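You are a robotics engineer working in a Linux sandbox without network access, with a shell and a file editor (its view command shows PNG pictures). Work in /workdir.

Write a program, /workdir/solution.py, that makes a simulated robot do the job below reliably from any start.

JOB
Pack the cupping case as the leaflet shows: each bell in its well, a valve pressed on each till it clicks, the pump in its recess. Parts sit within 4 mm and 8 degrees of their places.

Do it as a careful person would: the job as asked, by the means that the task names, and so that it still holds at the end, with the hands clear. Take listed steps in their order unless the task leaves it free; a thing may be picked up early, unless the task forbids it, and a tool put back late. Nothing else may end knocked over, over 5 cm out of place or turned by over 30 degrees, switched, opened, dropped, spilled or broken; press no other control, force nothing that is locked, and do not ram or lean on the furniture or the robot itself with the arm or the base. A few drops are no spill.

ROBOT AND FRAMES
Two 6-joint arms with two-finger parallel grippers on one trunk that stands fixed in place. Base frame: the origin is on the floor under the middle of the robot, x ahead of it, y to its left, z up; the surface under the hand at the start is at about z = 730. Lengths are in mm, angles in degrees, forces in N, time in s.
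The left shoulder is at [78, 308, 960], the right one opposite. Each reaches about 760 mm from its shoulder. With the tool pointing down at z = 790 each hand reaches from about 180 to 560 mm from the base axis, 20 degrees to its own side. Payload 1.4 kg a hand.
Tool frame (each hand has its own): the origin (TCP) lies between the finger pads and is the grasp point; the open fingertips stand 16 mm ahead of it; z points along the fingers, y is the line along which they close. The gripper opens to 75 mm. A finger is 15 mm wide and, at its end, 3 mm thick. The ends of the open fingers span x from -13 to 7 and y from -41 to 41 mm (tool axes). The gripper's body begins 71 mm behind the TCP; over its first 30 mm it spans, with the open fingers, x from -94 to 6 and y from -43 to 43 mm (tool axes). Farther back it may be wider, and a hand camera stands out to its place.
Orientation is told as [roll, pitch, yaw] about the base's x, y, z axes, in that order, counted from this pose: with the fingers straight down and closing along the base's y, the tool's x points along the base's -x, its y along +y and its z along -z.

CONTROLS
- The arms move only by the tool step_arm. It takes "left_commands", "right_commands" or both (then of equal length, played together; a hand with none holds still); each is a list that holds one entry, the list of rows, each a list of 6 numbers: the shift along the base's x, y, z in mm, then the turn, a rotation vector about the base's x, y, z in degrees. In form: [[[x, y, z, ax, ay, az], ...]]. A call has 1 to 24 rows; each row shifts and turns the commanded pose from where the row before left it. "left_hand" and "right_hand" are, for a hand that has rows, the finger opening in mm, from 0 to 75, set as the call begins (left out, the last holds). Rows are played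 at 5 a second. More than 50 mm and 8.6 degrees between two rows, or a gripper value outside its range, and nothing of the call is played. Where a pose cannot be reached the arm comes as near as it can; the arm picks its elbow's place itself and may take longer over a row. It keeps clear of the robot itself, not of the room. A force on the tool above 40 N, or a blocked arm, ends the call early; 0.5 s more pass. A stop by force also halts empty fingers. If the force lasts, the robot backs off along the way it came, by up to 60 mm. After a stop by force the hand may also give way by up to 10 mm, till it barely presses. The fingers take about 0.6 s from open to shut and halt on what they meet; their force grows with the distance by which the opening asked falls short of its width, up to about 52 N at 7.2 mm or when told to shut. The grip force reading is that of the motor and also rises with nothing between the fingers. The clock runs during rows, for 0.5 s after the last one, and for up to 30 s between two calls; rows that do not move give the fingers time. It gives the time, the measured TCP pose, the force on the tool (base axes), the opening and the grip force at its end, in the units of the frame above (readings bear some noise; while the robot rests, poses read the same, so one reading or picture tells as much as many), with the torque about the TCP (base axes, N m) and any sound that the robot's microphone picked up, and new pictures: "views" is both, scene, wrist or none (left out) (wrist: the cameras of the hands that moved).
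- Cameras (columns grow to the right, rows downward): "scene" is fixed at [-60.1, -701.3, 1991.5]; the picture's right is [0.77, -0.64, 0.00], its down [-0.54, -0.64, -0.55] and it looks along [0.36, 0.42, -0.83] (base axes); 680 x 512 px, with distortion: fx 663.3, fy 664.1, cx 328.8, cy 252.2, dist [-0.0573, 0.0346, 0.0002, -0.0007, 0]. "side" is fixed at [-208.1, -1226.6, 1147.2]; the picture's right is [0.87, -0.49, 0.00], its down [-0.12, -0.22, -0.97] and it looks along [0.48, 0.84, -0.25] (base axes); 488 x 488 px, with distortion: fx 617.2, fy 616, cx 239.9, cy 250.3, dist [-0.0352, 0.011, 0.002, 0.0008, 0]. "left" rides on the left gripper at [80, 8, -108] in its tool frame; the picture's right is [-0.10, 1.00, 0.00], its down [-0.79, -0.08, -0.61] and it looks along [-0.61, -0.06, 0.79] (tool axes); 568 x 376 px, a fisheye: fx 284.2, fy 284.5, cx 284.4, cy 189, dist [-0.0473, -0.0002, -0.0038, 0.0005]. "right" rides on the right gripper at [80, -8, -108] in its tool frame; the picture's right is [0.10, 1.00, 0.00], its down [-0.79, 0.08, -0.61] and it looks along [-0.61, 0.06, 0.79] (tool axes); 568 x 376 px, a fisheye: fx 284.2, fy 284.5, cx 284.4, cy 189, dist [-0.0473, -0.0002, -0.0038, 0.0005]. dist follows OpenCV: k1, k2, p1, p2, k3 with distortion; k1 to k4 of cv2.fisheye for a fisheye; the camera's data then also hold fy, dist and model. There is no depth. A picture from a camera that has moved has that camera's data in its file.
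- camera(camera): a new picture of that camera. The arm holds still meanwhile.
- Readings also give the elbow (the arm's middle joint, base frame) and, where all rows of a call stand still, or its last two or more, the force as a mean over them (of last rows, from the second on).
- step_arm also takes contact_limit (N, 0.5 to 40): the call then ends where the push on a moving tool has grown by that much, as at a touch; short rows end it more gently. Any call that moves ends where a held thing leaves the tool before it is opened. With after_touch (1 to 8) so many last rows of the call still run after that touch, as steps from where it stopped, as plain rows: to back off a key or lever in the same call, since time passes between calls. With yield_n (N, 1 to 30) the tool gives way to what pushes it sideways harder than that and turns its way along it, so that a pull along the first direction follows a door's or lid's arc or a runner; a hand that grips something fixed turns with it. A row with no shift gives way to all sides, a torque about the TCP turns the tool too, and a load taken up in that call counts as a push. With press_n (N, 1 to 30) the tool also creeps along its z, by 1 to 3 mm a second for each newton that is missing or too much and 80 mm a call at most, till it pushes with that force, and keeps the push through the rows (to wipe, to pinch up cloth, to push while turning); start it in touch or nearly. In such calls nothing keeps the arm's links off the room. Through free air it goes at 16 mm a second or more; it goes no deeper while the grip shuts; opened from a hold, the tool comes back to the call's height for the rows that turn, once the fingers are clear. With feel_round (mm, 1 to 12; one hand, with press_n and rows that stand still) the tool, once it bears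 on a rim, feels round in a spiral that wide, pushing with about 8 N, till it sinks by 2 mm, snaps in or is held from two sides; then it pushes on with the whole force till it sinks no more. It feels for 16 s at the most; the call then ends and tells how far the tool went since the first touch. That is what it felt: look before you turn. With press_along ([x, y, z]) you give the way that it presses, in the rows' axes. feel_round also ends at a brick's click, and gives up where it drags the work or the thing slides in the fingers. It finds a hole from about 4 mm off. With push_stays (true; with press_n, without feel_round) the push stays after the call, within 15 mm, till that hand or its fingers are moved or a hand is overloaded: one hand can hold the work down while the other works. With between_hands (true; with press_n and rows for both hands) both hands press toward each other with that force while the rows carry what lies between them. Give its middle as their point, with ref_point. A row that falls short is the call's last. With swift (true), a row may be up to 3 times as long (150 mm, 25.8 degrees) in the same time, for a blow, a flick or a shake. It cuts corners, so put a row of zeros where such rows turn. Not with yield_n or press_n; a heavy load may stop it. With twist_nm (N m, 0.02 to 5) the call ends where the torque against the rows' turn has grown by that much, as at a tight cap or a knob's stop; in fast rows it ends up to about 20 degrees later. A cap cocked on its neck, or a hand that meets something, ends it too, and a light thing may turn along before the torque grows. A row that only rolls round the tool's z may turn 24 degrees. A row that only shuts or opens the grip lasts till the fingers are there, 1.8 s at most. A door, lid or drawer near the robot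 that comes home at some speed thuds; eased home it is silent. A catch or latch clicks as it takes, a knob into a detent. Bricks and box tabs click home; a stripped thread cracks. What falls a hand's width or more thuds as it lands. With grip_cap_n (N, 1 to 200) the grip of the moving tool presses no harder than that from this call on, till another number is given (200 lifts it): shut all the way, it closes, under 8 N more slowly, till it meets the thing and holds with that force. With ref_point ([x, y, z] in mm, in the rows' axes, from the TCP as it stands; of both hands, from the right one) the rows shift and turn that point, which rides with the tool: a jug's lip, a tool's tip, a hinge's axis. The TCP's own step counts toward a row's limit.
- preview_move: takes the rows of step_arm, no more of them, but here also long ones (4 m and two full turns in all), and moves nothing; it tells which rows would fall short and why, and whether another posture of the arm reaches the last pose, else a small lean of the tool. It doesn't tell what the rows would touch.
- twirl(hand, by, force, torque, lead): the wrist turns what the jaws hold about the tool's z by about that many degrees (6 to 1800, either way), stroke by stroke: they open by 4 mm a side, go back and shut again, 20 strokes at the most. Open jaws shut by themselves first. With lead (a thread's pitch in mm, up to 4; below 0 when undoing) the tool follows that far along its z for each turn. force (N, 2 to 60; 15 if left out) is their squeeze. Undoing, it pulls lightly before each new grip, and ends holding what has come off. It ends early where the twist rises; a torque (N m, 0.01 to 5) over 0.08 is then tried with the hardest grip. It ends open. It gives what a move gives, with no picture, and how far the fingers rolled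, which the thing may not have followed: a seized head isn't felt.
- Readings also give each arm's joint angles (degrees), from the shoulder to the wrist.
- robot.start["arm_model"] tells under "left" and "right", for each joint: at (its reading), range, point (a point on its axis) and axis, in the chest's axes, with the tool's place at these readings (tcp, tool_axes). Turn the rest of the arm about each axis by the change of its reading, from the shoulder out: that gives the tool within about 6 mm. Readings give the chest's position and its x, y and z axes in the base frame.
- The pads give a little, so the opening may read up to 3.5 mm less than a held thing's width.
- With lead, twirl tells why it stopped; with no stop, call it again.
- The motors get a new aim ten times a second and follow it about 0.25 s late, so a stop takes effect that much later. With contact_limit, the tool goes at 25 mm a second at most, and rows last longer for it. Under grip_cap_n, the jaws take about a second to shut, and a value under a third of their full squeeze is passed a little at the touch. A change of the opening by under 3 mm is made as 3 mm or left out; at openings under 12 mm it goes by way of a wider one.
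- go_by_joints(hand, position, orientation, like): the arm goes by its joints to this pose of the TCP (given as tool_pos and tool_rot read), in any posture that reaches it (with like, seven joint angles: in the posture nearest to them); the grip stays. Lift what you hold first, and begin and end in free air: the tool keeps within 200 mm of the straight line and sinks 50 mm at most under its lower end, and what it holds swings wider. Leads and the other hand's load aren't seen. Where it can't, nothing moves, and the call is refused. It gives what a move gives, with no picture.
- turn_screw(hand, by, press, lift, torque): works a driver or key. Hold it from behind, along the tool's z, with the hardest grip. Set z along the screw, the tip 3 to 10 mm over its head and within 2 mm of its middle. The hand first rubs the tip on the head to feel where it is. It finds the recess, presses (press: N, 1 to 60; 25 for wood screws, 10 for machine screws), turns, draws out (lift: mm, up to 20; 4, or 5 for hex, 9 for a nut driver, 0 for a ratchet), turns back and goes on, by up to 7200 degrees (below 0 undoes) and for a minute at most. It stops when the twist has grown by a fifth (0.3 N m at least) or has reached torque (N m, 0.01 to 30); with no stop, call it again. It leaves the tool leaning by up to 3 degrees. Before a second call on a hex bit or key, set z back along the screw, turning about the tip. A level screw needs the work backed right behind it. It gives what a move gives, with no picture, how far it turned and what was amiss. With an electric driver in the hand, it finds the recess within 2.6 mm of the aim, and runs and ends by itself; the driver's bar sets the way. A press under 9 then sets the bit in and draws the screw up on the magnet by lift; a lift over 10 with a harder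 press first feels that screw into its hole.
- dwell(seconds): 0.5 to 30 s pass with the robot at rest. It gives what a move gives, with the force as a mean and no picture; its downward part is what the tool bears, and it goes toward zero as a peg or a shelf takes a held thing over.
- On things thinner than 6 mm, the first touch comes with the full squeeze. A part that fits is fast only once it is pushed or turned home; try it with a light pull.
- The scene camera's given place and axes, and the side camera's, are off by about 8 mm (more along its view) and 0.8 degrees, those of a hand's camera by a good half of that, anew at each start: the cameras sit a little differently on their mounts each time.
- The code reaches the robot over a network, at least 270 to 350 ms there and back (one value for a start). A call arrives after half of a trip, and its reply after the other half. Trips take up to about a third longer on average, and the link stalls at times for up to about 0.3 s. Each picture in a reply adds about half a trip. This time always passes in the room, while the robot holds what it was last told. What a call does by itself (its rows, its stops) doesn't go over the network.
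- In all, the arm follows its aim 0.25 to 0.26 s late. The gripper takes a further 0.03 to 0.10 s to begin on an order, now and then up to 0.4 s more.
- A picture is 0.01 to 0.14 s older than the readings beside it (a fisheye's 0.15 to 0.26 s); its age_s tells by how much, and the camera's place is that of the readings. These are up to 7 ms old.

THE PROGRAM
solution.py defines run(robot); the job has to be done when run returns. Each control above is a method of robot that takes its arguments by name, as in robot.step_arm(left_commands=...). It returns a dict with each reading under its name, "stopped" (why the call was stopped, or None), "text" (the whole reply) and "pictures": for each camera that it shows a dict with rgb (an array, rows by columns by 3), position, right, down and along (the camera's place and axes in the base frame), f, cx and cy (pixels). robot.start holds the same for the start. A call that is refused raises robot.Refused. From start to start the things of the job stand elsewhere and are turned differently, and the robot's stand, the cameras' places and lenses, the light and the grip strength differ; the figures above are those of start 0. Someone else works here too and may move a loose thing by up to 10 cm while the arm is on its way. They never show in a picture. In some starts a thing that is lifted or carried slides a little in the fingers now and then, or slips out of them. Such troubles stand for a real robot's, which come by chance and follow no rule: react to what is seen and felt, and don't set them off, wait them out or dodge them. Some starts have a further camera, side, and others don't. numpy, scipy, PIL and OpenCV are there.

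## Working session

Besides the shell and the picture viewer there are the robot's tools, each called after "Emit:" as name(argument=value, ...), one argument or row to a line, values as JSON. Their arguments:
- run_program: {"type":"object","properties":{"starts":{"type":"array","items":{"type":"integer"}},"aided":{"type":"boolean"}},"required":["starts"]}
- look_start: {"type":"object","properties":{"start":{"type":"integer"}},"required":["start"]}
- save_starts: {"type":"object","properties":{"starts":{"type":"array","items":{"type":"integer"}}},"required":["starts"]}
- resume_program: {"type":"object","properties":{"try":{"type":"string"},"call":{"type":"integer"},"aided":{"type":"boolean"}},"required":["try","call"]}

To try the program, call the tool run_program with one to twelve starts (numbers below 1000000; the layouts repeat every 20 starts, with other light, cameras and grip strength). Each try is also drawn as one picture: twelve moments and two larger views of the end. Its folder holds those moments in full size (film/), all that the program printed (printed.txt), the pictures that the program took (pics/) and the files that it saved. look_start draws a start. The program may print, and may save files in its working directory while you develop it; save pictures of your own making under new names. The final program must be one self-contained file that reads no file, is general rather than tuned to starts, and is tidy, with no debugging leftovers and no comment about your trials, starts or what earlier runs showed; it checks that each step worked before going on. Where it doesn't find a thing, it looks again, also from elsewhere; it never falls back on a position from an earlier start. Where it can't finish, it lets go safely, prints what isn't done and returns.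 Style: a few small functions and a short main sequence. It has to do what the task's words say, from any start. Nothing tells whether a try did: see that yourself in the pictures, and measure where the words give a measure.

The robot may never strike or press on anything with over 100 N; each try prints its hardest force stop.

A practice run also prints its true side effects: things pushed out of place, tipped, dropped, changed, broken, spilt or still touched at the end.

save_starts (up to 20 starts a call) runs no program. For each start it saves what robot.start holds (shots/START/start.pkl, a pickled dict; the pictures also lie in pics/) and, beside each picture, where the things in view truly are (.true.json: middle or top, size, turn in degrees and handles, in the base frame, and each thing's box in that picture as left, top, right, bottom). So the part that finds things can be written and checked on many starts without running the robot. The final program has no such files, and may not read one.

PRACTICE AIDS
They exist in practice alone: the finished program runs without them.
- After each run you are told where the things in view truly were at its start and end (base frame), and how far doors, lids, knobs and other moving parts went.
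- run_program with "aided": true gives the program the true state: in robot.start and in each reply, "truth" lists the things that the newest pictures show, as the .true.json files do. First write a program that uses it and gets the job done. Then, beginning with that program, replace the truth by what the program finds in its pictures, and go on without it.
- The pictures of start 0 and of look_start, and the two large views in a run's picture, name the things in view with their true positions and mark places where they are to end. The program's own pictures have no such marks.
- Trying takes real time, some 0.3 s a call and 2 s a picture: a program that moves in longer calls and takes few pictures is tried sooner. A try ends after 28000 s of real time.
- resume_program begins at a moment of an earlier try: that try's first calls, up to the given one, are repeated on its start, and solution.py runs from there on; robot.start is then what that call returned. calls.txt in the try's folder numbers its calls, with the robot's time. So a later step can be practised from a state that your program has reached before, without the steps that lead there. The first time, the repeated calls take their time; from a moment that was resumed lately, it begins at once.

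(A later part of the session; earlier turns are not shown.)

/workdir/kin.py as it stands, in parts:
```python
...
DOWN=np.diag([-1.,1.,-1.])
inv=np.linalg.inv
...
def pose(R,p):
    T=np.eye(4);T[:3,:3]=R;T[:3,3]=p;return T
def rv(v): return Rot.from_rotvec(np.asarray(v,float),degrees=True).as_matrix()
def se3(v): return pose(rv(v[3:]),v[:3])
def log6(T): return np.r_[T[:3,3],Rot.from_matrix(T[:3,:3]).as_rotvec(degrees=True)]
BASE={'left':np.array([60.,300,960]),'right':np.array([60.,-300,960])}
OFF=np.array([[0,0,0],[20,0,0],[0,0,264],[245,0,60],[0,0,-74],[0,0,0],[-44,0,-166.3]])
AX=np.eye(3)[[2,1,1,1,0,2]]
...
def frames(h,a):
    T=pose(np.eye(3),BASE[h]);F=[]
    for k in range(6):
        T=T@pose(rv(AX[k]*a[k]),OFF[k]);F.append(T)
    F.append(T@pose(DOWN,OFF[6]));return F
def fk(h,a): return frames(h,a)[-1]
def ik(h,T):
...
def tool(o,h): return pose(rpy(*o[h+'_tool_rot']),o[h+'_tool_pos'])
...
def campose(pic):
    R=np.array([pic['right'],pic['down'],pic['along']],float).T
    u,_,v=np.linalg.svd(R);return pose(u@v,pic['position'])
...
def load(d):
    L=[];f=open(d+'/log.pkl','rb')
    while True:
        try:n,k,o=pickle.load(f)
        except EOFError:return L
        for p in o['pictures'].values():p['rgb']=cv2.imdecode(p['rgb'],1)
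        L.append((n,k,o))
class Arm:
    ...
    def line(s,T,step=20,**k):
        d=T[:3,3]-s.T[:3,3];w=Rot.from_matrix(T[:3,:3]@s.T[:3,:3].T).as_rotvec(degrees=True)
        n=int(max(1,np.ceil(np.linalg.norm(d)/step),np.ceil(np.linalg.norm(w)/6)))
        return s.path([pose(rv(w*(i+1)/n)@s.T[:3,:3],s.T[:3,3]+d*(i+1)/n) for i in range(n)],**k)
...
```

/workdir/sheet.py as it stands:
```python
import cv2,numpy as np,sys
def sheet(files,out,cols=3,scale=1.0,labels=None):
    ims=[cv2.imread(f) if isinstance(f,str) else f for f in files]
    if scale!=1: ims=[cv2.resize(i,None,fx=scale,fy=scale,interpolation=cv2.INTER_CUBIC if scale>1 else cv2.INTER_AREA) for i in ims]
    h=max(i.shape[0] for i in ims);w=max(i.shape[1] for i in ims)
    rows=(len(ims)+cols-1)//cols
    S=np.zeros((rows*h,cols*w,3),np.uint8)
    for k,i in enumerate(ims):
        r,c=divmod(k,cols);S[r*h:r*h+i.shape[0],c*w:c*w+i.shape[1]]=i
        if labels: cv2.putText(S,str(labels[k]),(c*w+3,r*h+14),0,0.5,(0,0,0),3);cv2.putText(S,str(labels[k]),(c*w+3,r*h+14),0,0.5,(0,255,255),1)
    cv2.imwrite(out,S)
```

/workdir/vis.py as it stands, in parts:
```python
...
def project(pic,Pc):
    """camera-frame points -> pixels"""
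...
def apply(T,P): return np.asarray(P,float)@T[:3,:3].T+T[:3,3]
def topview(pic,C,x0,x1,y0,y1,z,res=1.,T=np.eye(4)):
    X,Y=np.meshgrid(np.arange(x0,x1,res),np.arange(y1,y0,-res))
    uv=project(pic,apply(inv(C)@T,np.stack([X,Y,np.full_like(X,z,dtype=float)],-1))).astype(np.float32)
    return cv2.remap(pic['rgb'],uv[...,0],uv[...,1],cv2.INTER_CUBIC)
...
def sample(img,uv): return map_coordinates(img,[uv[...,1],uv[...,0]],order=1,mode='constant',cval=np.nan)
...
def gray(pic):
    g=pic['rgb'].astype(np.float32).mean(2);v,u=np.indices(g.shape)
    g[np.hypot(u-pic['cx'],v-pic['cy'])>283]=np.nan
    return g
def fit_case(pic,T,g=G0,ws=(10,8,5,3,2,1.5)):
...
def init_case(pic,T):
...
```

Emit:
run_program(
  starts=[1,7,12],
  aided=true,
)

```text
start 1: the program ran to its end; ended at 99 s after 31 calls; force stops 0; side effects: none; picture: runs/005_start1/film.png
truly, at the start (base frame, mm): cupping case middle [484.0, -109.0, 744.0], turned -90.0 degrees; medium cupping bell middle [344.0, 145.0, 766.0], turned 90.0 degrees; large cupping bell middle [453.0, 379.0, 762.0], turned -90.0 degrees; large cupping bell middle [550.0, 291.0, 766.0], turned 0.0 degrees; large cupping bell middle [450.0, 119.0, 766.0], turned 0.0 degrees; small cupping bell middle [532.0, 106.0, 766.0], turned -92.0 degrees; small cupping bell middle [310.0, 207.0, 766.0], turned 131.0 degrees; medium cupping bell middle [586.0, 211.0, 766.0], turned 174.0 degrees; medium cupping bell middle [369.0, 282.0, 766.0], turned 85.0 degrees; hand pump middle [365.0, -406.0, 750.0], turned 86.0 degrees; cup valve middle [528.0, -374.0, 742.0], turned 96.0 degrees; cup valve middle [543.0, -341.0, 742.0], turned -173.0 degrees; cup valve middle [547.0, -456.0, 742.0], turned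 148.0 degrees; cup valve middle [568.0, -286.0, 743.0], turned 178.0 degrees; cup valve middle [426.0, -362.0, 743.0], turned -95.0 degrees; cup valve middle [318.0, -146.0, 738.0], turned -162.0 degrees
truly, at the end (base frame, mm): cupping case middle [484.0, -109.0, 744.0], turned -90.0 degrees; medium cupping bell middle [344.0, 145.0, 766.0], turned 90.0 degrees; large cupping bell middle [453.0, 379.0, 762.0], turned -90.0 degrees; large cupping bell middle [550.0, 291.0, 766.0], turned 0.0 degrees; large cupping bell middle [450.0, 119.0, 766.0], turned 0.0 degrees; small cupping bell middle [532.0, 106.0, 766.0], turned -92.0 degrees; small cupping bell middle [310.0, 207.0, 766.0], turned 131.0 degrees; medium cupping bell middle [586.0, 211.0, 766.0], turned 174.0 degrees; medium cupping bell middle [369.0, 282.0, 766.0], turned 85.0 degrees; hand pump middle [365.0, -406.0, 750.0], turned 86.0 degrees; cup valve middle [528.0, -374.0, 742.0], turned 96.0 degrees; cup valve middle [543.0, -341.0, 742.0], turned -173.0 degrees; cup valve middle [547.0, -456.0, 742.0], turned 148.0 degrees; cup valve middle [568.0, -286.0, 743.0], turned 178.0 degrees; cup valve middle [426.0, -362.0, 743.0], turned -95.0 degrees; cup valve middle [318.0, -146.0, 738.0], turned -162.0 degrees

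start 7: the program ran to its end; ended at 94 s after 31 calls; force stops 0; side effects: none; picture: runs/005_start7/film.png
truly, at the start (base frame, mm): cupping case middle [471.0, -99.0, 744.0], turned -92.0 degrees; medium cupping bell middle [389.0, 270.0, 766.0], turned 100.0 degrees; large cupping bell middle [300.0, 119.0, 766.0], turned 0.0 degrees; large cupping bell middle [500.0, 291.0, 766.0], turned 0.0 degrees; large cupping bell middle [400.0, 119.0, 766.0], turned 0.0 degrees; small cupping bell middle [466.0, 146.0, 766.0], turned -10.0 degrees; small cupping bell middle [417.0, 375.0, 762.0], turned -55.0 degrees; medium cupping bell middle [472.0, 207.0, 766.0], turned -176.0 degrees; medium cupping bell middle [309.0, 219.0, 766.0], turned -165.0 degrees; hand pump middle [315.0, -406.0, 750.0], turned 86.0 degrees; cup valve middle [285.0, -180.0, 738.0], turned -124.0 degrees; cup valve middle [508.0, -333.0, 743.0], turned -61.0 degrees; cup valve middle [465.0, -510.0, 742.0], turned 90.0 degrees; cup valve middle [510.0, -495.0, 745.0], turned 0.0 degrees; cup valve middle [376.0, -305.0, 743.0], turned -88.0 degrees; cup valve middle [465.0, -298.0, 743.0], turned -52.0 degrees
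truly, at the end (base frame, mm): cupping case middle [471.0, -99.0, 744.0], turned -92.0 degrees; medium cupping bell middle [389.0, 270.0, 766.0], turned 100.0 degrees; large cupping bell middle [300.0, 119.0, 766.0], turned 0.0 degrees; large cupping bell middle [500.0, 291.0, 766.0], turned 0.0 degrees; large cupping bell middle [400.0, 119.0, 766.0], turned 0.0 degrees; small cupping bell middle [466.0, 146.0, 766.0], turned -10.0 degrees; small cupping bell middle [417.0, 375.0, 762.0], turned -55.0 degrees; medium cupping bell middle [472.0, 207.0, 766.0], turned -176.0 degrees; medium cupping bell middle [309.0, 219.0, 766.0], turned -165.0 degrees; hand pump middle [315.0, -406.0, 750.0], turned 86.0 degrees; cup valve middle [285.0, -180.0, 738.0], turned -124.0 degrees; cup valve middle [508.0, -333.0, 743.0], turned -61.0 degrees; cup valve middle [465.0, -510.0, 742.0], turned 90.0 degrees; cup valve middle [510.0, -495.0, 745.0], turned 0.0 degrees; cup valve middle [376.0, -305.0, 743.0], turned -88.0 degrees; cup valve middle [465.0, -298.0, 743.0], turned -52.0 degrees

start 12: the program ran to its end; ended at 99 s after 31 calls; force stops 0; side effects: none; picture: runs/005_start12/film.png
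truly, at the start (base frame, mm): cupping case middle [380.0, 100.0, 744.0], turned -90.0 degrees; medium cupping bell middle [233.0, 410.0, 766.0], turned 26.0 degrees; large cupping bell middle [377.0, 448.0, 766.0], turned -103.0 degrees; large cupping bell middle [470.0, 492.0, 766.0], turned 45.0 degrees; large cupping bell middle [260.0, 580.0, 762.0], turned 65.0 degrees; small cupping bell middle [450.0, 319.0, 766.0], turned 0.0 degrees; small cupping bell middle [370.0, 515.0, 766.0], turned 79.0 degrees; medium cupping bell middle [477.0, 389.0, 766.0], turned 98.0 degrees; medium cupping bell middle [356.0, 315.0, 766.0], turned 87.0 degrees; hand pump middle [272.0, -178.0, 750.0], turned 51.0 degrees; cup valve middle [393.0, -135.0, 742.0], turned 86.0 degrees; cup valve middle [434.0, -112.0, 742.0], turned -136.0 degrees; cup valve middle [432.0, -261.0, 742.0], turned -137.0 degrees; cup valve middle [446.0, -301.0, 745.0], turned 1.0 degrees; cup valve middle [232.0, 11.0, 738.0], turned -48.0 degrees; cup valve middle [230.0, -33.0, 738.0], turned -39.0 degrees
truly, at the end (base frame, mm): cupping case middle [380.0, 100.0, 744.0], turned -90.0 degrees; medium cupping bell middle [233.0, 410.0, 766.0], turned 26.0 degrees; large cupping bell middle [377.0, 448.0, 766.0], turned -103.0 degrees; large cupping bell middle [470.0, 492.0, 766.0], turned 45.0 degrees; large cupping bell middle [260.0, 580.0, 762.0], turned 65.0 degrees; small cupping bell middle [450.0, 319.0, 766.0], turned 0.0 degrees; small cupping bell middle [370.0, 515.0, 766.0], turned 79.0 degrees; medium cupping bell middle [477.0, 389.0, 766.0], turned 98.0 degrees; medium cupping bell middle [356.0, 315.0, 766.0], turned 87.0 degrees; hand pump middle [272.0, -178.0, 750.0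], turned 51.0 degrees; cup valve middle [393.0, -135.0, 742.0], turned 86.0 degrees; cup valve middle [434.0, -112.0, 742.0], turned -136.0 degrees; cup valve middle [432.0, -261.0, 742.0], turned -137.0 degrees; cup valve middle [446.0, -301.0, 745.0], turned 1.0 degrees; cup valve middle [232.0, 11.0, 738.0], turned -48.0 degrees; cup valve middle [230.0, -33.0, 738.0], turned -39.0 degrees
```

```bash
cd /workdir; python3 -c "
from sheet import *
from vis import *
L=load('runs/005_start7')
ims=[(i,c,p,o) for i,(n,k,o) in enumerate(L) for c,p in o['pictures'].items()]
out=[]
for i,c,p,o in ims[-3:]:
    T=tool(o,'right')@pose(rv([-90,0,0]),[0,10,0])
    im=topview(p,campose(p),-130,120,-50,200,0,0.5,T)[...,::-1].copy()
    im=(255*(im/255.)**.6).astype(np.uint8)
    for x in range(-120,121,20): cv2.line(im,((x+130)*2,490),((x+130)*2,500),(0,0,255) if x else (0,255,0),1)
    for z in range(-40,200,20): cv2.line(im,(0,(200-z)*2),(10,(200-z)*2),(0,0,255) if z else (0,255,0),1)
    out.append(im)
R=[p['rgb'] for i,c,p,o in ims if c=='right' and o['right_gripper_width']>74 and i>0]
m=np.max(R,0)[130:376,80:500,::-1];m=(255*(m/255.)**.6).astype(np.uint8)
m=cv2.resize(m,None,fx=3.5,fy=3.5,interpolation=cv2.INTER_CUBIC)
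sheet(out,'v/a.png',3);a=cv2.imread('v/a.png');sheet([a,m],'v/a.png',1)
S=cv2.imread('v/a.png');cv2.imwrite('v/a.png',np.vstack([S[:500],S[m.shape[0]:]]))
"
```

```text
(no output)
```

View /workdir/v/a.png

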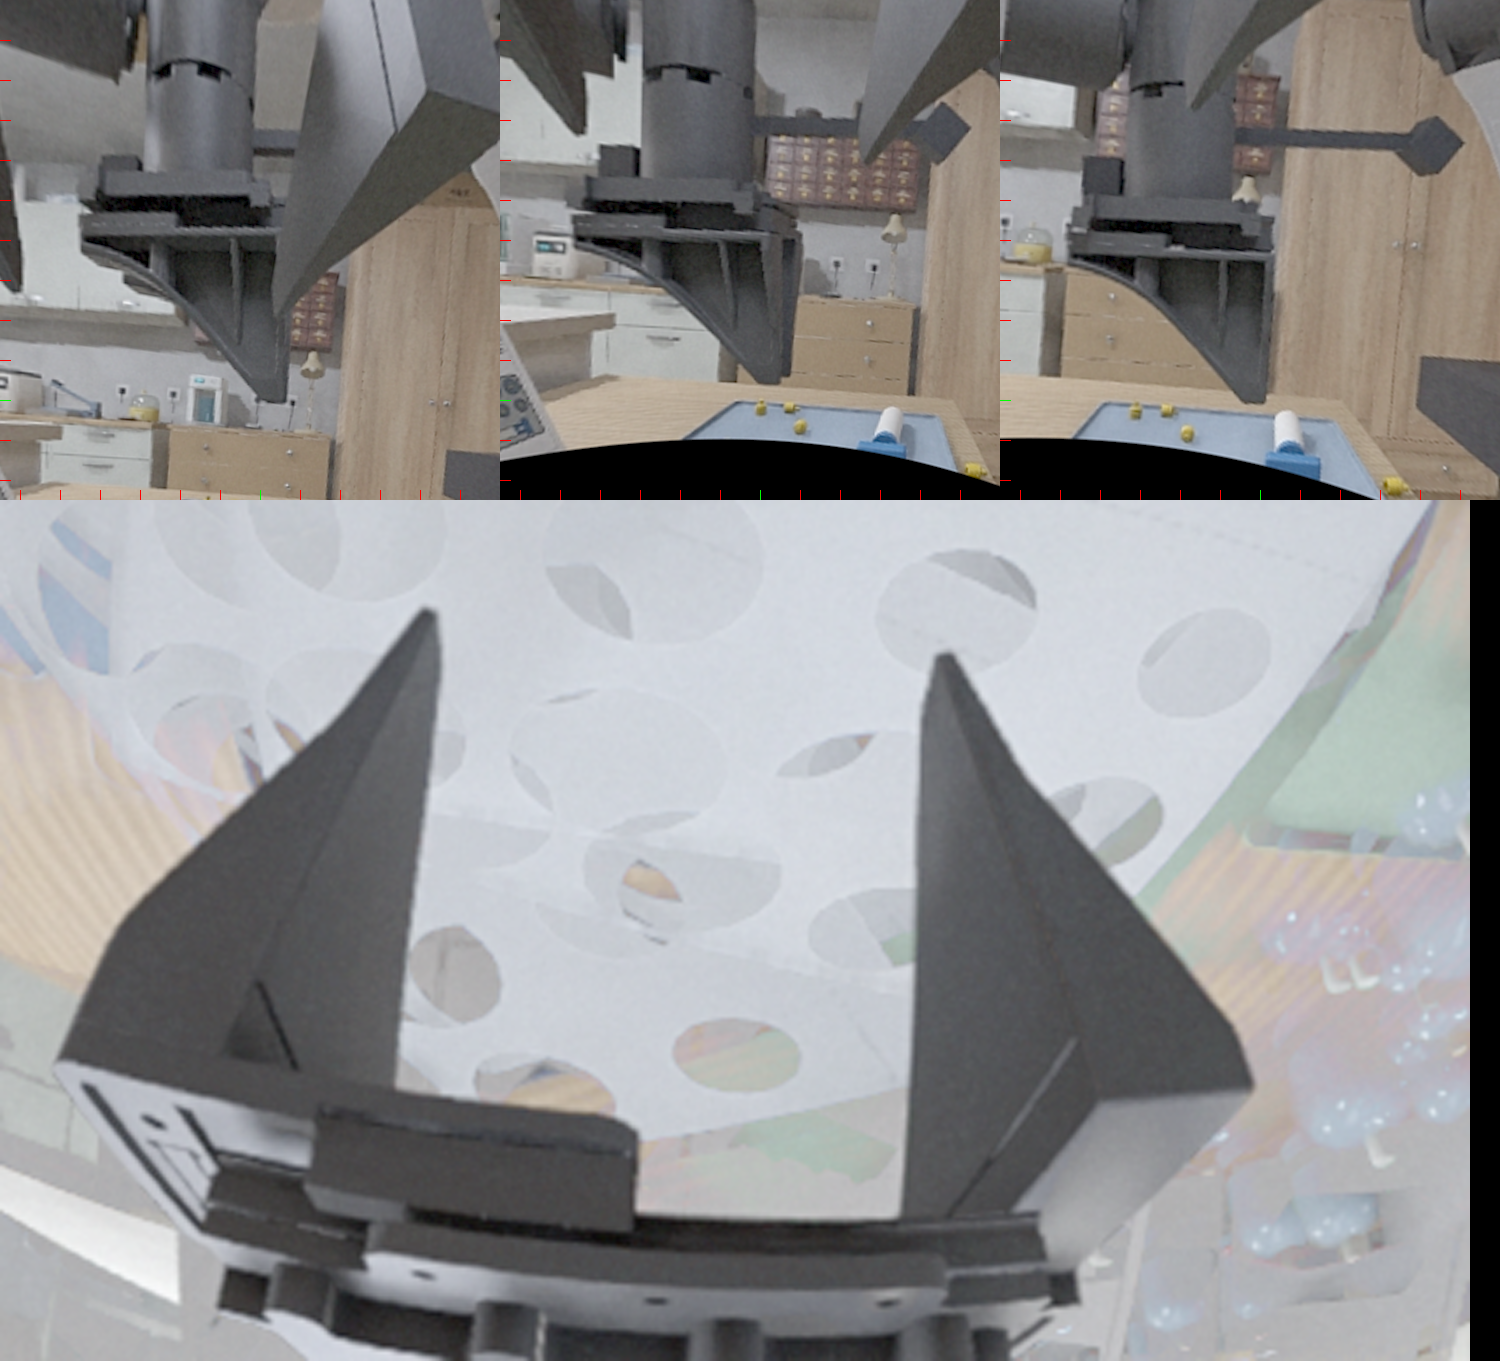

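```bash
cd /workdir; cat > an5.py <<'E'
from vis import *
from sheet import *
import glob
V=[]  # (key,pic,width,M0)
for d in sorted(glob.glob('runs/00[45]_start*')):
    L=load(d)
    for h in ('left','right'):
        W={}
        for n,k,o in L[1:]:
            if h in o['pictures'] and k.get(h+'_hand') and o[h+'_gripper_width']>10:
                W.setdefault(k[h+'_hand'],[]).append((o['pictures'][h],o[h+'_gripper_width'],inv(tool(o,h))@campose(o['pictures'][h])))
        for w,l in W.items():
            if w==75: V.append(((int(d.split('start')[1]),h),dict(l[0][0],rgb=np.max([x[0]['rgb'] for x in l],0)),l[0][1],l[0][2]))
            else: V+=[((int(d.split('start')[1]),h),*x) for x in l]
done={k for k,*_ in V}
for s in range(20):
    o=pickle.load(open(f'shots/{s}/start.pkl','rb'))
    for h in ('left','right'):
        if (s,h) not in done: V.append(((s,h),o['pictures'][h],o[h+'_gripper_width'],inv(tool(o,h))@campose(o['pictures'][h])))
NOM={h:se3(np.zeros(6))@pose(Rot.from_matrix([v[3][:3,:3] for v in V if v[0][1]==h]).mean().as_matrix(),np.mean([v[3][:3,3] for v in V if v[0][1]==h],0)) for h in ('left','right')}
print(NOM)
# polyline: far slope C, far tip B, near tip A, outer tip, D, E, F
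g=np.array([[-48,0,-34],[-7,0,16],[5,0,16],[5,3,16],[5.5,10,-12],[6,29,-46],[6,31,-57.]])
CNT=[14,4,1,10,10,3]
def model(g,w):
    P=[];D=[];S=[]
    for s in (1,-1):
        q=(g+[0,w/2,0])*[1,s,1]
        for a,b,m in zip(q,q[1:],CNT):
            for t in (np.arange(m)+1)/(m+1):P.append(a+(b-a)*t);D.append((b-a)/np.linalg.norm(b-a)*s)
    return np.array(P),np.array(D)
def edges(pic,img,T,P,D,W):
    u=project(pic,apply(T,P));tn=project(pic,apply(T,P+D*.5))-u
    n=np.stack([tn[:,1],-tn[:,0]],1);n/=np.linalg.norm(n,axis=1)[:,None]
    t=np.arange(-W-1,W+1.1,.5);pr=sample(img,u[:,None]+n[:,None]*t[None,:,None])
    gr=np.nan_to_num(gaussian_filter1d(pr,1.5,axis=1,order=1))*2
    k=gr.argmax(1).clip(1,len(t)-2);r=np.arange(len(P));a,b,c=gr[r,k-1],gr[r,k],gr[r,k+1];good=(b>12)&(b>=a)&(b>=c)
    d=t[k]+.5*np.where(good,.5*(a-c)/np.minimum(a-2*b+c,-1e-6),0)+.23
    return u+n*d[:,None],n,good
keys=sorted({v[0] for v in V});X={k:np.zeros(6) for k in keys}
SIG=np.array([2.6,2.6,2.6,.3,.3,.3])
def cam(k,x): return inv(NOM[k[1]]@se3(x))
def fitall(g,ws):
    E={}
    for k in keys:
        vs=[v for v in V if v[0]==k]
        for W in ws:
            es=[]
            for _,p,w,_ in vs:
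                if W>4 and w<70: continue
                P,D=model(g,w);es.append((p,w,P)+edges(p,np.minimum(gray(p),130),cam(k,X[k]),P,D,W))
            f=lambda x:np.concatenate([((project(p,apply(cam(k,x),P))-e)*n).sum(1)[gd] for p,w,P,e,n,gd in es]+[x/SIG*.5])
            X[k]=least_squares(f,X[k],loss='cauchy',f_scale=W*.25,max_nfev=20).x
        E[k]=es
    return E
free=[(0,0),(0,1),(1,0),(1,1),(2,0),(2,1),(3,0),(3,1),(3,2),(4,0),(4,1),(4,2),(5,0),(5,1),(5,2),(6,1),(1,2),(2,2)]
for it in range(5):
    E=fitall(g,(16,10,6,4) if it<2 else (4,2))
    A=[];b=[];rs=[]
    for k in keys:
        def f(x):
            gg=g.copy()
            for (i,j),v in zip(free,x[6:]):gg[i,j]+=v
            return np.concatenate([((project(p,apply(cam(k,X[k]+x[:6]),model(gg,w)[0]))-e)*n).sum(1)[gd] for p,w,P,e,n,gd in E[k]]+[(X[k]+x[:6])/SIG*.5])
        m=6+len(free);r0=f(np.zeros(m));J=np.array([(f(np.eye(m)[i]*.01)-r0)/.01 for i in range(m)]).T
        wt=1/np.sqrt(1+(r0/(1 if it<2 else .5))**2);wt[-6:]=1;rs.append(np.median(np.abs(r0)));J*=wt[:,None];r0=r0*wt
        Q=np.linalg.qr(J[:,:6])[0];A.append(J[:,6:]-Q@(Q.T@J[:,6:]));b.append(r0-Q@(Q.T@r0))
    x=np.linalg.lstsq(np.vstack(A+[np.eye(len(free))*.7]),-np.concatenate(b+[np.zeros(len(free))]),rcond=None)[0]
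    for (i,j),v in zip(free,x):g[i,j]+=v
    print(np.median(rs),max(rs),np.mean(list(X.values()),0),np.std(list(X.values()),0))
print(repr(g))
for k in sorted(done): print(k,log6(NOM[k[1]]@se3(X[k])@inv(NOM[k[1]])),X[k])
ims=[]
for v in [v for v in V if v[0]==(7,'right')][:3]+V[-1:]:
    k,p,w,_=v;im=cv2.resize(p['rgb'][130:330,90:490,::-1],None,fx=2.5,fy=2.5,interpolation=cv2.INTER_CUBIC)
    for a in project(p,apply(cam(k,X[k]),model(g,w)[0])): cv2.circle(im,tuple(np.int32((a-[90,130]+.5)*2.5)),1,(0,0,255),-1)
    ims.append(im)
sheet(ims,'v/a.png',2)
E
python3 an5.py
```

```text
{'left': array([[  -0.1 ,   -0.79,   -0.61,   79.93],
       [   1.  ,   -0.08,   -0.06,    7.84],
       [  -0.  ,   -0.61,    0.79, -107.77],
       [   0.  ,    0.  ,    0.  ,    1.  ]]), 'right': array([[   0.1 ,   -0.79,   -0.61,   79.63],
       [   1.  ,    0.08,    0.06,   -7.74],
       [   0.  ,   -0.61,    0.79, -107.5 ],
       [   0.  ,    0.  ,    0.  ,    1.  ]])}
0.694064518460396 0.9105899681600157 [  0.53 -14.94   2.69  -5.39  -0.15   0.14] [3.7  3.29 5.23 0.49 0.77 0.49]
0.31395315368456334 0.4344098802452675 [-0.06 -4.86 -0.49 -0.53  0.06  0.04] [2.86 2.79 5.22 0.29 0.24 0.24]
0.1830959407115666 0.314382926839933 [-0.22 -1.94 -0.62  0.11  0.12  0.01] [2.91 2.63 5.22 0.24 0.28 0.23]
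0.1745945935656295 0.29683926122200444 [-0.23 -1.25 -0.4   0.03  0.13  0.  ] [2.9  2.62 5.23 0.24 0.27 0.23]
0.1840608789788311 0.30183622436462615 [-0.23 -0.62 -0.18  0.01  0.12  0.  ] [2.93 2.62 5.23 0.24 0.27 0.24]
array([[-49.87,   2.03, -34.  ],
       [ -7.7 ,  -0.23,  14.02],
       [  4.8 ,   0.44,  16.81],
       [  5.46,   2.73,  15.58],
       [  5.18,   7.57, -10.74],
       [  5.38,  25.02, -53.13],
       [  6.  ,  24.62, -57.  ]])
(0, 'left') [-2.53  4.5   3.09 -0.03 -0.1   0.31] [ 5.09 -0.48  3.71 -0.1  -0.16  0.27]
(0, 'right') [-2.14 -1.49  1.4  -0.16  0.05 -0.18] [-2.25  0.79  2.33  0.04  0.24 -0.04]
(1, 'left') [-3.94 -2.77  4.95  0.2   0.03  0.33] [-1.53  0.31  6.49  0.01 -0.36  0.14]
(1, 'right') [-5.3  -0.76  1.    0.03  0.08 -0.2 ] [-1.51  3.71  3.98  0.09  0.11 -0.18]
(7, 'left') [ 2.21 -1.61  1.51  0.03  0.19 -0.07] [-1.83 -2.11 -0.05  0.18  0.01 -0.08]
(7, 'right') [ 5.96  4.26  1.61  0.21  0.18 -0.15] [ 4.96 -4.88 -2.1   0.2  -0.05 -0.24]
(9, 'left') [-1.54 -1.48  4.47  0.13  0.01 -0.14] [-1.26 -1.42  4.56 -0.01 -0.02 -0.19]
(9, 'right') [ 7.45 -3.19 -7.83 -0.4  -0.06  0.03] [ -3.15  -1.56 -10.92  -0.1    0.29   0.26]
(12, 'left') [ 5.78 -0.19  1.07 -0.02  0.2   0.02] [-0.73 -4.72 -2.66  0.2  -0.01  0.01]
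(12, 'right') [ 3.17 -3.03 -4.33 -0.11  0.41 -0.1 ] [-3.13  0.86 -5.52  0.4   0.18  0.02]
(16, 'left') [-4.65  1.47  3.6   0.3   0.12  0.06] [ 2.59  1.54  5.59  0.09 -0.28 -0.15]
(16, 'right') [ 0.18 -3.31  1.43 -0.37 -0.25 -0.41] [-4.48 -1.95  0.82 -0.29  0.52 -0.11]
```

View /workdir/v/a.png

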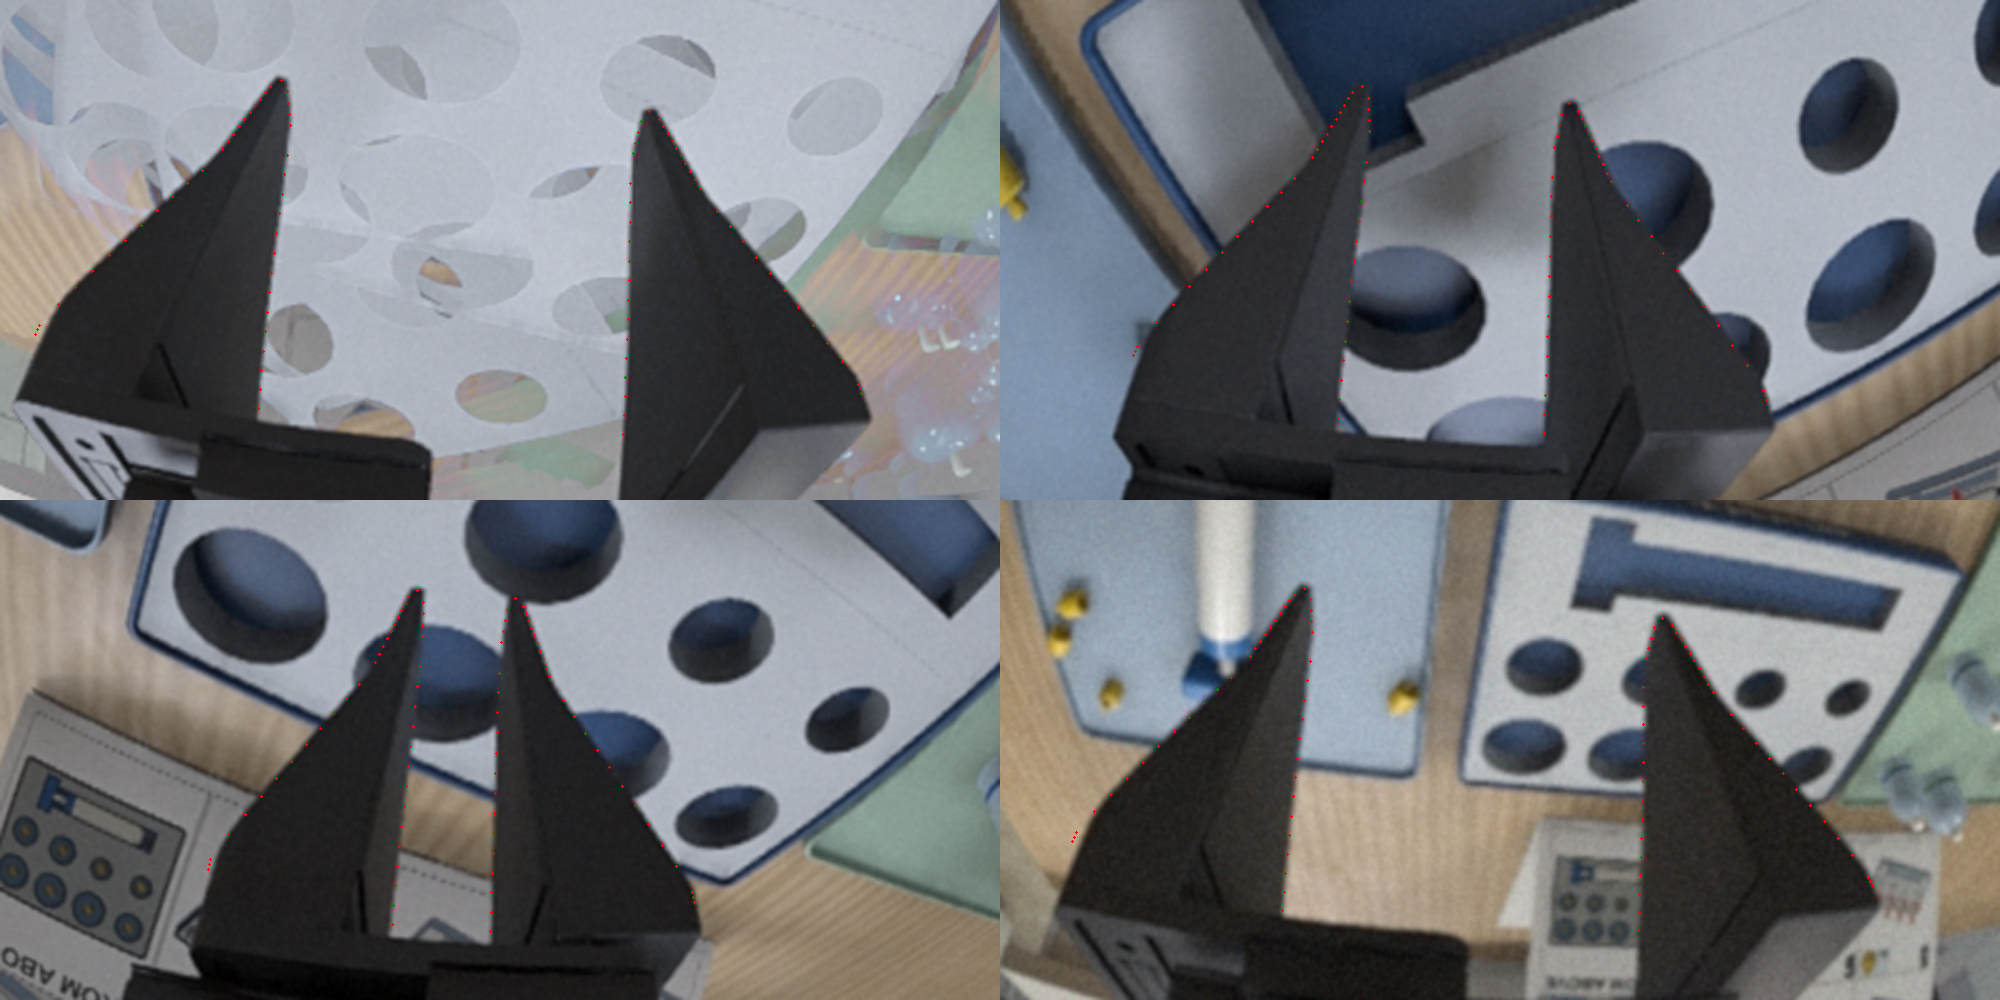

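```bash
cd /workdir; python3 -c "
from sheet import *
from vis import *
def crop(f,x,y,s=60,k=4):
    im=cv2.imread(f) if isinstance(f,str) else f
    return cv2.resize(cv2.getRectSubPix(im,(2*s,2*s),(x,y)),(480,480),interpolation=cv2.INTER_CUBIC)
P='runs/003_start0/pics/'
L=load('runs/004_start0');g=lambda i:L[i][2]['pictures']['left']['rgb'][...,::-1].copy()
sheet([crop(P+'020_left.png',266,125),crop(P+'020_left.png',245,232),crop(P+'018_left.png',398,142),crop(P+'018_left.png',254,220,45),
crop(g(38),228,42),crop(g(42),370,60,70),crop(g(42),440,95),crop(P+'007_right.png',478,75),
crop(P+'013_right.png',332,188,30),crop(P+'013_right.png',478,110,30),crop(P+'013_right.png',200,25,30),crop(P+'012_right.png',380,100,70)],'v/a.png',4)
"
```

```text
(no output)
```

View /workdir/v/a.png

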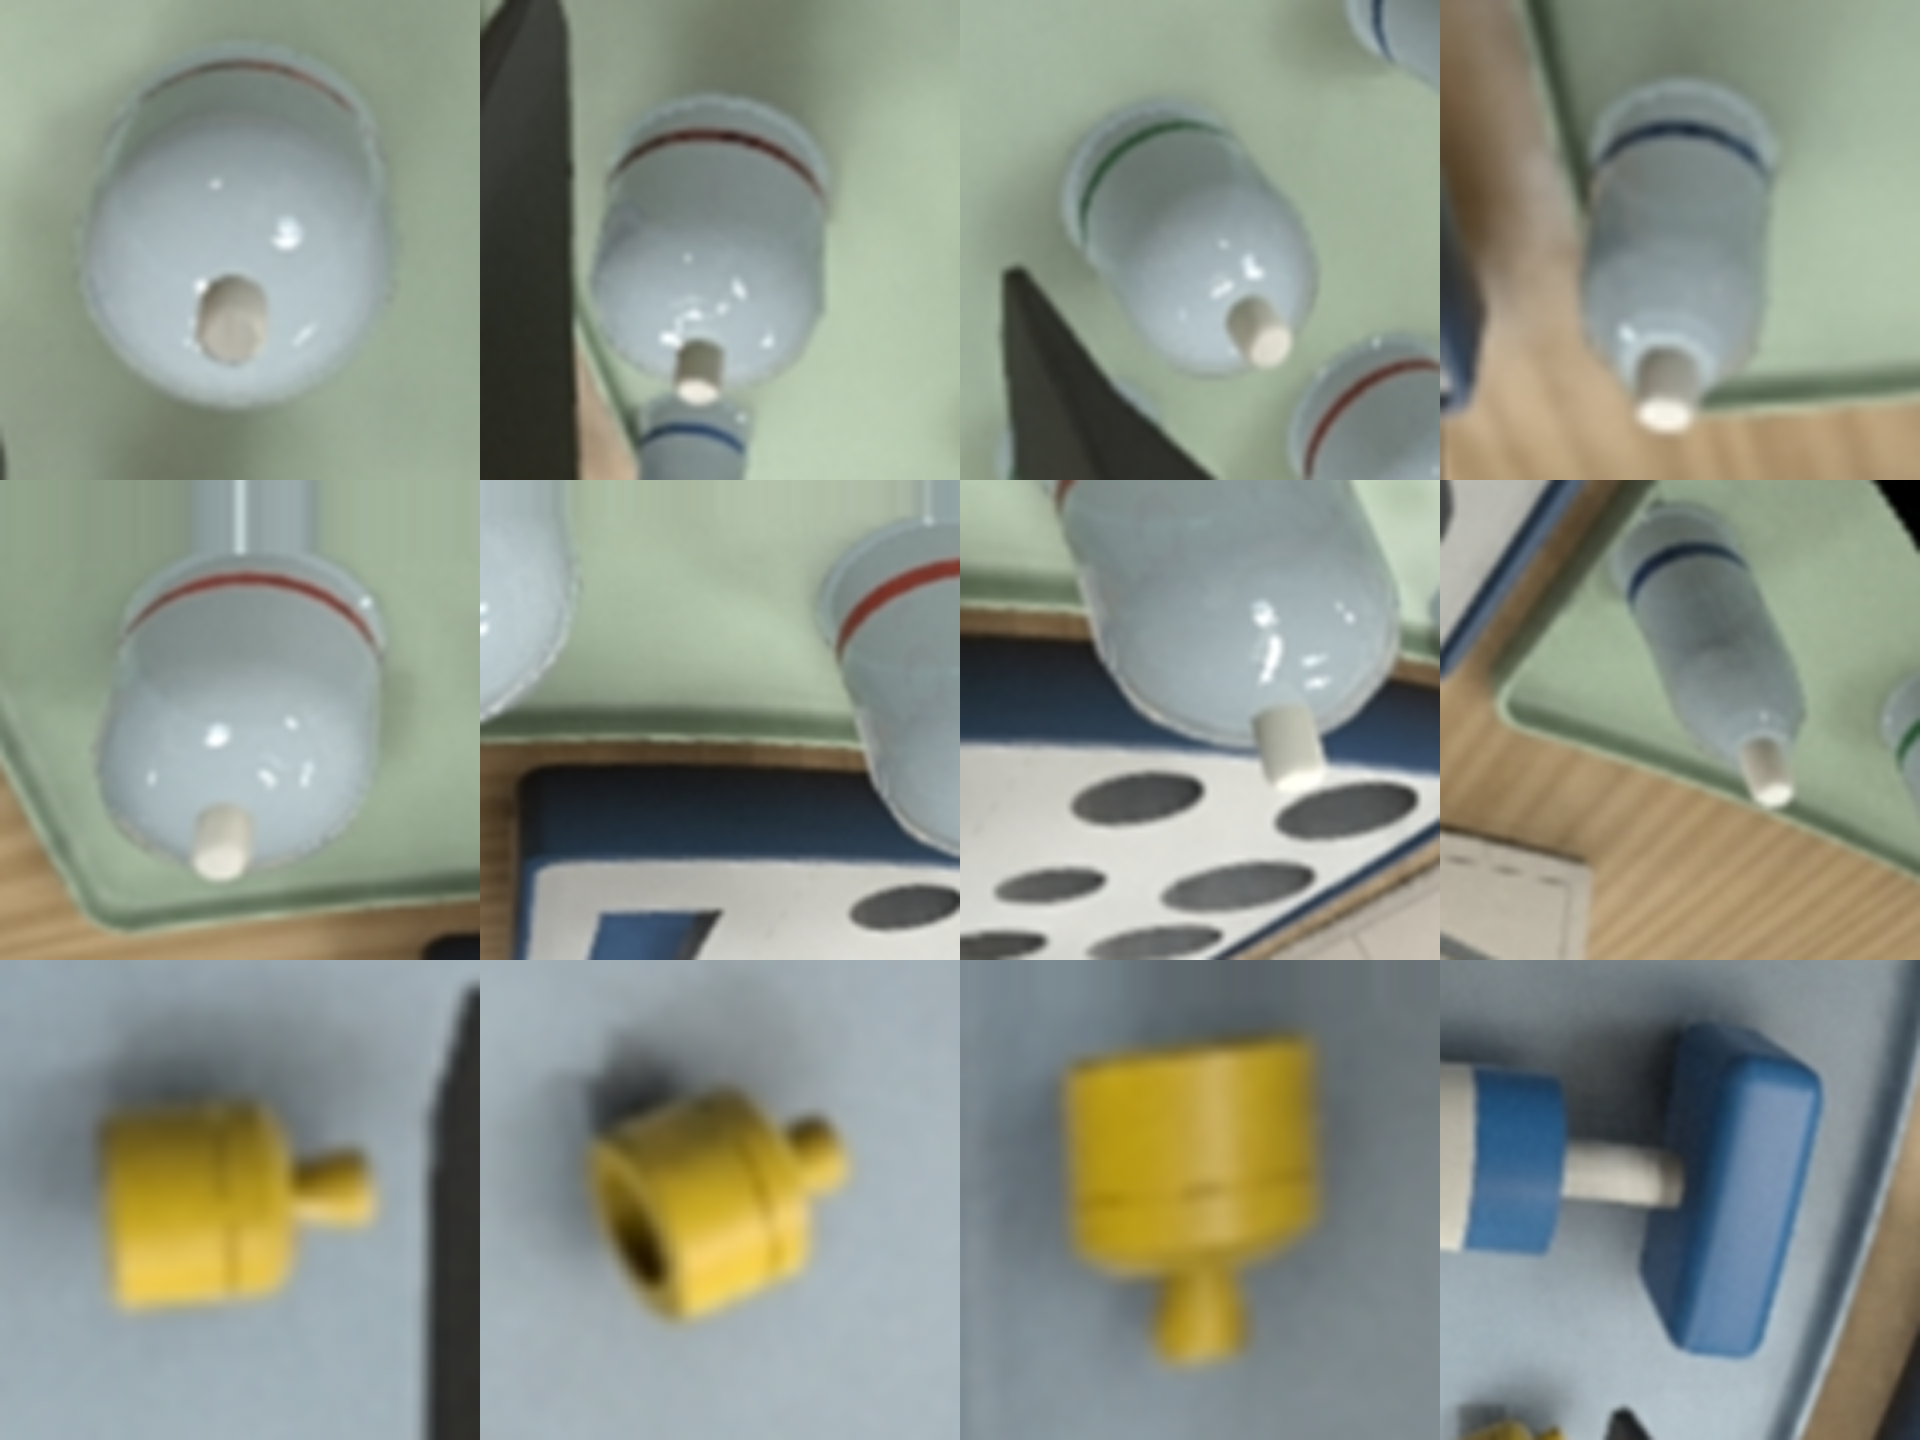

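```bash
cd /workdir; cat >> an5.py <<'E'
pickle.dump({k:NOM[k[1]]@se3(X[k]) for k in keys},open('mount.pkl','wb'))
E
sed -i 's/for it in range(5)/for it in range(9)/' an5.py; python3 an5.py | sed -n '9,24p'; cat > an6.py <<'E'
from vis import *
import glob
M=pickle.load(open('mount.pkl','rb'));out={}
for d in sorted(glob.glob('runs/00[45]_start*')):
    s=int(d.split('start')[1]);L=load(d);c=[t for t in L[0][2]['truth'] if t['name']=='cupping case'][0]
    K=pose(rv([0,0,c['yaw']]),c['centre'][:2]+[756]);D=[]
    for i,(n,k,o) in enumerate(L[:36 if '004' in d else 25]):
        for h,p in o['pictures'].items():
            if i==0: continue
            C=tool(o,h)@M[s,h];r=fit_case(p,init_case(p,inv(C)@K))
            if r is None or r[4]>.3 or len(r[1])<120: print('fail',s,i,r and (r[4],len(r[1])));continue
            a=ik(h,tool(o,h));ap=ik(h,tool(L[i-1][2],h))
            D.append((h,p,o,r,a,ap))
    out[s]=(K,D)
pickle.dump(out,open('an6.pkl','wb'))
E
python3 an6.py; cat > an7.py <<'E'
from vis import *
M=pickle.load(open('mount.pkl','rb'));out=pickle.load(open('an6.pkl','rb'))
def torques(h,a):
    F=frames(h,a);m=[(1,[0,0,132],1.2),(2,[125,0,45],1.1),(3,[20,0,-40],.45),(4,[0,0,-20],.4),(5,[0,0,-70],.7)]
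    t=np.zeros(6)
    for k,c,w in m:
        p=apply(F[k],c)
        for j in range(k+1): t[j]+=np.cross(p-F[j][:3,3],[0,0,-9.81e-3*w])@(F[j][:3,:3]@AX[j])
    return t
def fk2(h,a,e):
    T=pose(np.eye(3),BASE[h])@se3([*e[:3],e[3],e[4],0])
    for k in range(6):T=T@pose(rv(AX[k]*a[k]),OFF[k]*(1+(e[5+k]/np.linalg.norm(OFF[k]) if k in(1,2,3,4) else 0)))@se3([0,0,0,*((1-AX[k])*e[11+3*k:14+3*k])])
    return T@pose(DOWN,OFF[6])
SIG=np.r_[[2.5]*6,[.3]*6,[.2]*6,[1.]*6,[1.5]*3,[.3]*2,[1.]*6,[.3]*18,[1.]*3,[.2]*3]
names={'off':(0,6),'sag':(6,12),'lash':(12,18),'gain':(18,24),'base':(24,29),'len':(29,35),'twist':(35,53),'mount':(53,59)}
for use in ('off lash','off lash sag','off lash gain','off lash base','off lash len','off lash twist','off lash mount','off lash sag gain base len twist mount'):
  idx=np.concatenate([np.arange(*names[n]) for n in use.split()]);RR=[];XX=[];KK=[]
  for s,(K,D) in out.items():
    for hh in ('left','right'):
        V=[(a,inv(r[0])@inv(M[s,h]),torques(h,a),np.clip((a-ap)/1.,-1,1)) for h,p,o,r,a,ap in D if h==hh]
        am=np.mean([v[0] for v in V],0);R0=np.array([log6(inv(fk(hh,a))@K@C) for a,C,t,sg in V])
        def res(y):
            x=np.zeros(59);x[idx]=y[4:]
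            return np.array([log6(inv(fk2(hh,a+x[:6]+x[6:12]*t+x[12:18]*sg+x[18:24]*np.radians(a-am),x[24:53])@se3(x[53:]))@K@se3([*y[:3],0,0,y[3]])@C) for a,C,t,sg in V])
        f=lambda y:np.r_[(res(y)/[.5,.5,.5,.12,.12,.12]).ravel(),y[:4]/[.4,.4,3,.35],y[4:]/SIG[idx]]
        y=np.zeros(4+len(idx))
        r0=f(y);Jm=np.array([(f(e*.01)-r0)/.01 for e in np.eye(len(y))]).T
        for _ in range(3): y-=np.linalg.lstsq(Jm,f(y),rcond=None)[0]
        RR.append(res(y));XX.append(y[4:]);KK.append(np.r_[y[2],(f(y)**2).sum()+np.linalg.slogdet(Jm.T@Jm)[1]+2*np.log(SIG[idx]).sum()])
  KK=np.array(KK);print(use,'rms',np.sqrt((np.vstack(RR)**2).mean(0)),'Kz',KK[:,0].mean().round(2),KK[:,0].std().round(2),'evid',KK[:,1].mean().round(1))
  print('   mean',np.mean(XX,0)[6:],'\n   std',np.std(XX,0)[6:]) if len(idx)<25 else 0
E
python3 an7.py
```

```text
0.31395315368456334 0.4344098802452675 [-0.06 -4.86 -0.49 -0.53  0.06  0.04] [2.86 2.79 5.22 0.29 0.24 0.24]
0.1830959407115666 0.314382926839933 [-0.22 -1.94 -0.62  0.11  0.12  0.01] [2.91 2.63 5.22 0.24 0.28 0.23]
0.1745945935656295 0.29683926122200444 [-0.23 -1.25 -0.4   0.03  0.13  0.  ] [2.9  2.62 5.23 0.24 0.27 0.23]
0.1840608789788311 0.30183622436462615 [-0.23 -0.62 -0.18  0.01  0.12  0.  ] [2.93 2.62 5.23 0.24 0.27 0.24]
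0.18781695627005948 0.31300473279080454 [-0.23 -0.21 -0.07 -0.    0.13  0.  ] [2.96 2.63 5.24 0.24 0.28 0.24]
0.19290861532246295 0.31086002516785094 [-0.24  0.13  0.01 -0.01  0.13  0.  ] [3.01 2.63 5.23 0.23 0.29 0.24]
0.18723827984431224 0.3005906309945432 [-0.23  0.41  0.06 -0.02  0.13  0.  ] [3.02 2.63 5.23 0.24 0.3  0.24]
0.18661499643070867 0.27274705004796895 [-0.23  0.62  0.09 -0.02  0.12  0.  ] [3.03 2.62 5.24 0.24 0.3  0.24]
array([[-50.4 ,   2.03, -34.  ],
       [ -8.78,  -0.26,  13.19],
       [  3.65,   0.46,  16.5 ],
       [  4.51,   2.7 ,  15.21],
       [  4.18,   7.61, -11.18],
       [  4.36,  24.84, -52.94],
       [  6.  ,  23.86, -57.  ]])
(0, 'left') [-3.76  4.52  2.52  0.09 -0.13  0.44] [ 5.63  0.75  4.01 -0.14 -0.33  0.3 ]
off lash rms [1.04 0.94 0.88 0.14 0.18 0.12] Kz 0.34 2.76 evid 319.7
   mean [-0.14 -0.02 -0.02 -0.09 -0.07 -0.01] 
   std [0.05 0.05 0.04 0.06 0.05 0.04]
off lash sag rms [0.88 0.86 0.67 0.13 0.17 0.12] Kz -0.69 4.13 evid 278.4
   mean [-0.14 -0.02 -0.01 -0.03 -0.06 -0.01  0.   -0.01  0.24  0.27  0.13  0.  ] 
   std [0.06 0.04 0.04 0.05 0.04 0.04 0.   0.11 0.24 0.18 0.2  0.  ]
off lash gain rms [0.87 0.71 0.73 0.13 0.18 0.13] Kz 0.68 4.03 evid 282.7
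   mean [-0.12 -0.02 -0.01 -0.01 -0.04 -0.02 -0.4  -0.21 -0.33 -0.67 -0.32  0.06] 
   std [0.03 0.04 0.03 0.05 0.04 0.05 0.56 0.7  0.38 0.45 0.25 0.17]
off lash base rms [0.81 0.77 0.6  0.12 0.16 0.08] Kz 0.67 2.06 evid 239.4
   mean [-0.14 -0.02 -0.03 -0.07 -0.08 -0.02  1.22 -0.46 -0.17  0.08 -0.57] 
   std [0.04 0.02 0.04 0.05 0.03 0.03 4.24 2.26 0.52 0.32 0.21]
off lash len rms [0.84 0.9  0.78 0.13 0.17 0.12] Kz 2.35 2.14 evid 279.5
   mean [-0.14 -0.03 -0.02 -0.06 -0.07 -0.01 -0.    0.22  0.24 -0.15 -1.82  0.  ] 
   std [0.06 0.05 0.03 0.05 0.05 0.03 0.   1.91 0.82 1.34 1.01 0.  ]
off lash twist rms [0.95 0.83 0.87 0.13 0.17 0.09] Kz 0.39 2.42 evid 306.8
off lash mount rms [0.78 0.72 0.78 0.12 0.16 0.11] Kz -0.29 2.51 evid 267.8
   mean [-0.14 -0.03 -0.02 -0.09 -0.05 -0.03  1.21  0.04 -1.6   0.08 -0.09 -0.  ] 
   std [0.04 0.05 0.04 0.06 0.05 0.04 0.5  0.64 0.58 0.11 0.12 0.02]
off lash sag gain base len twist mount rms [0.43 0.3  0.44 0.07 0.09 0.06] Kz 0.53 0.84 evid 196.5
```

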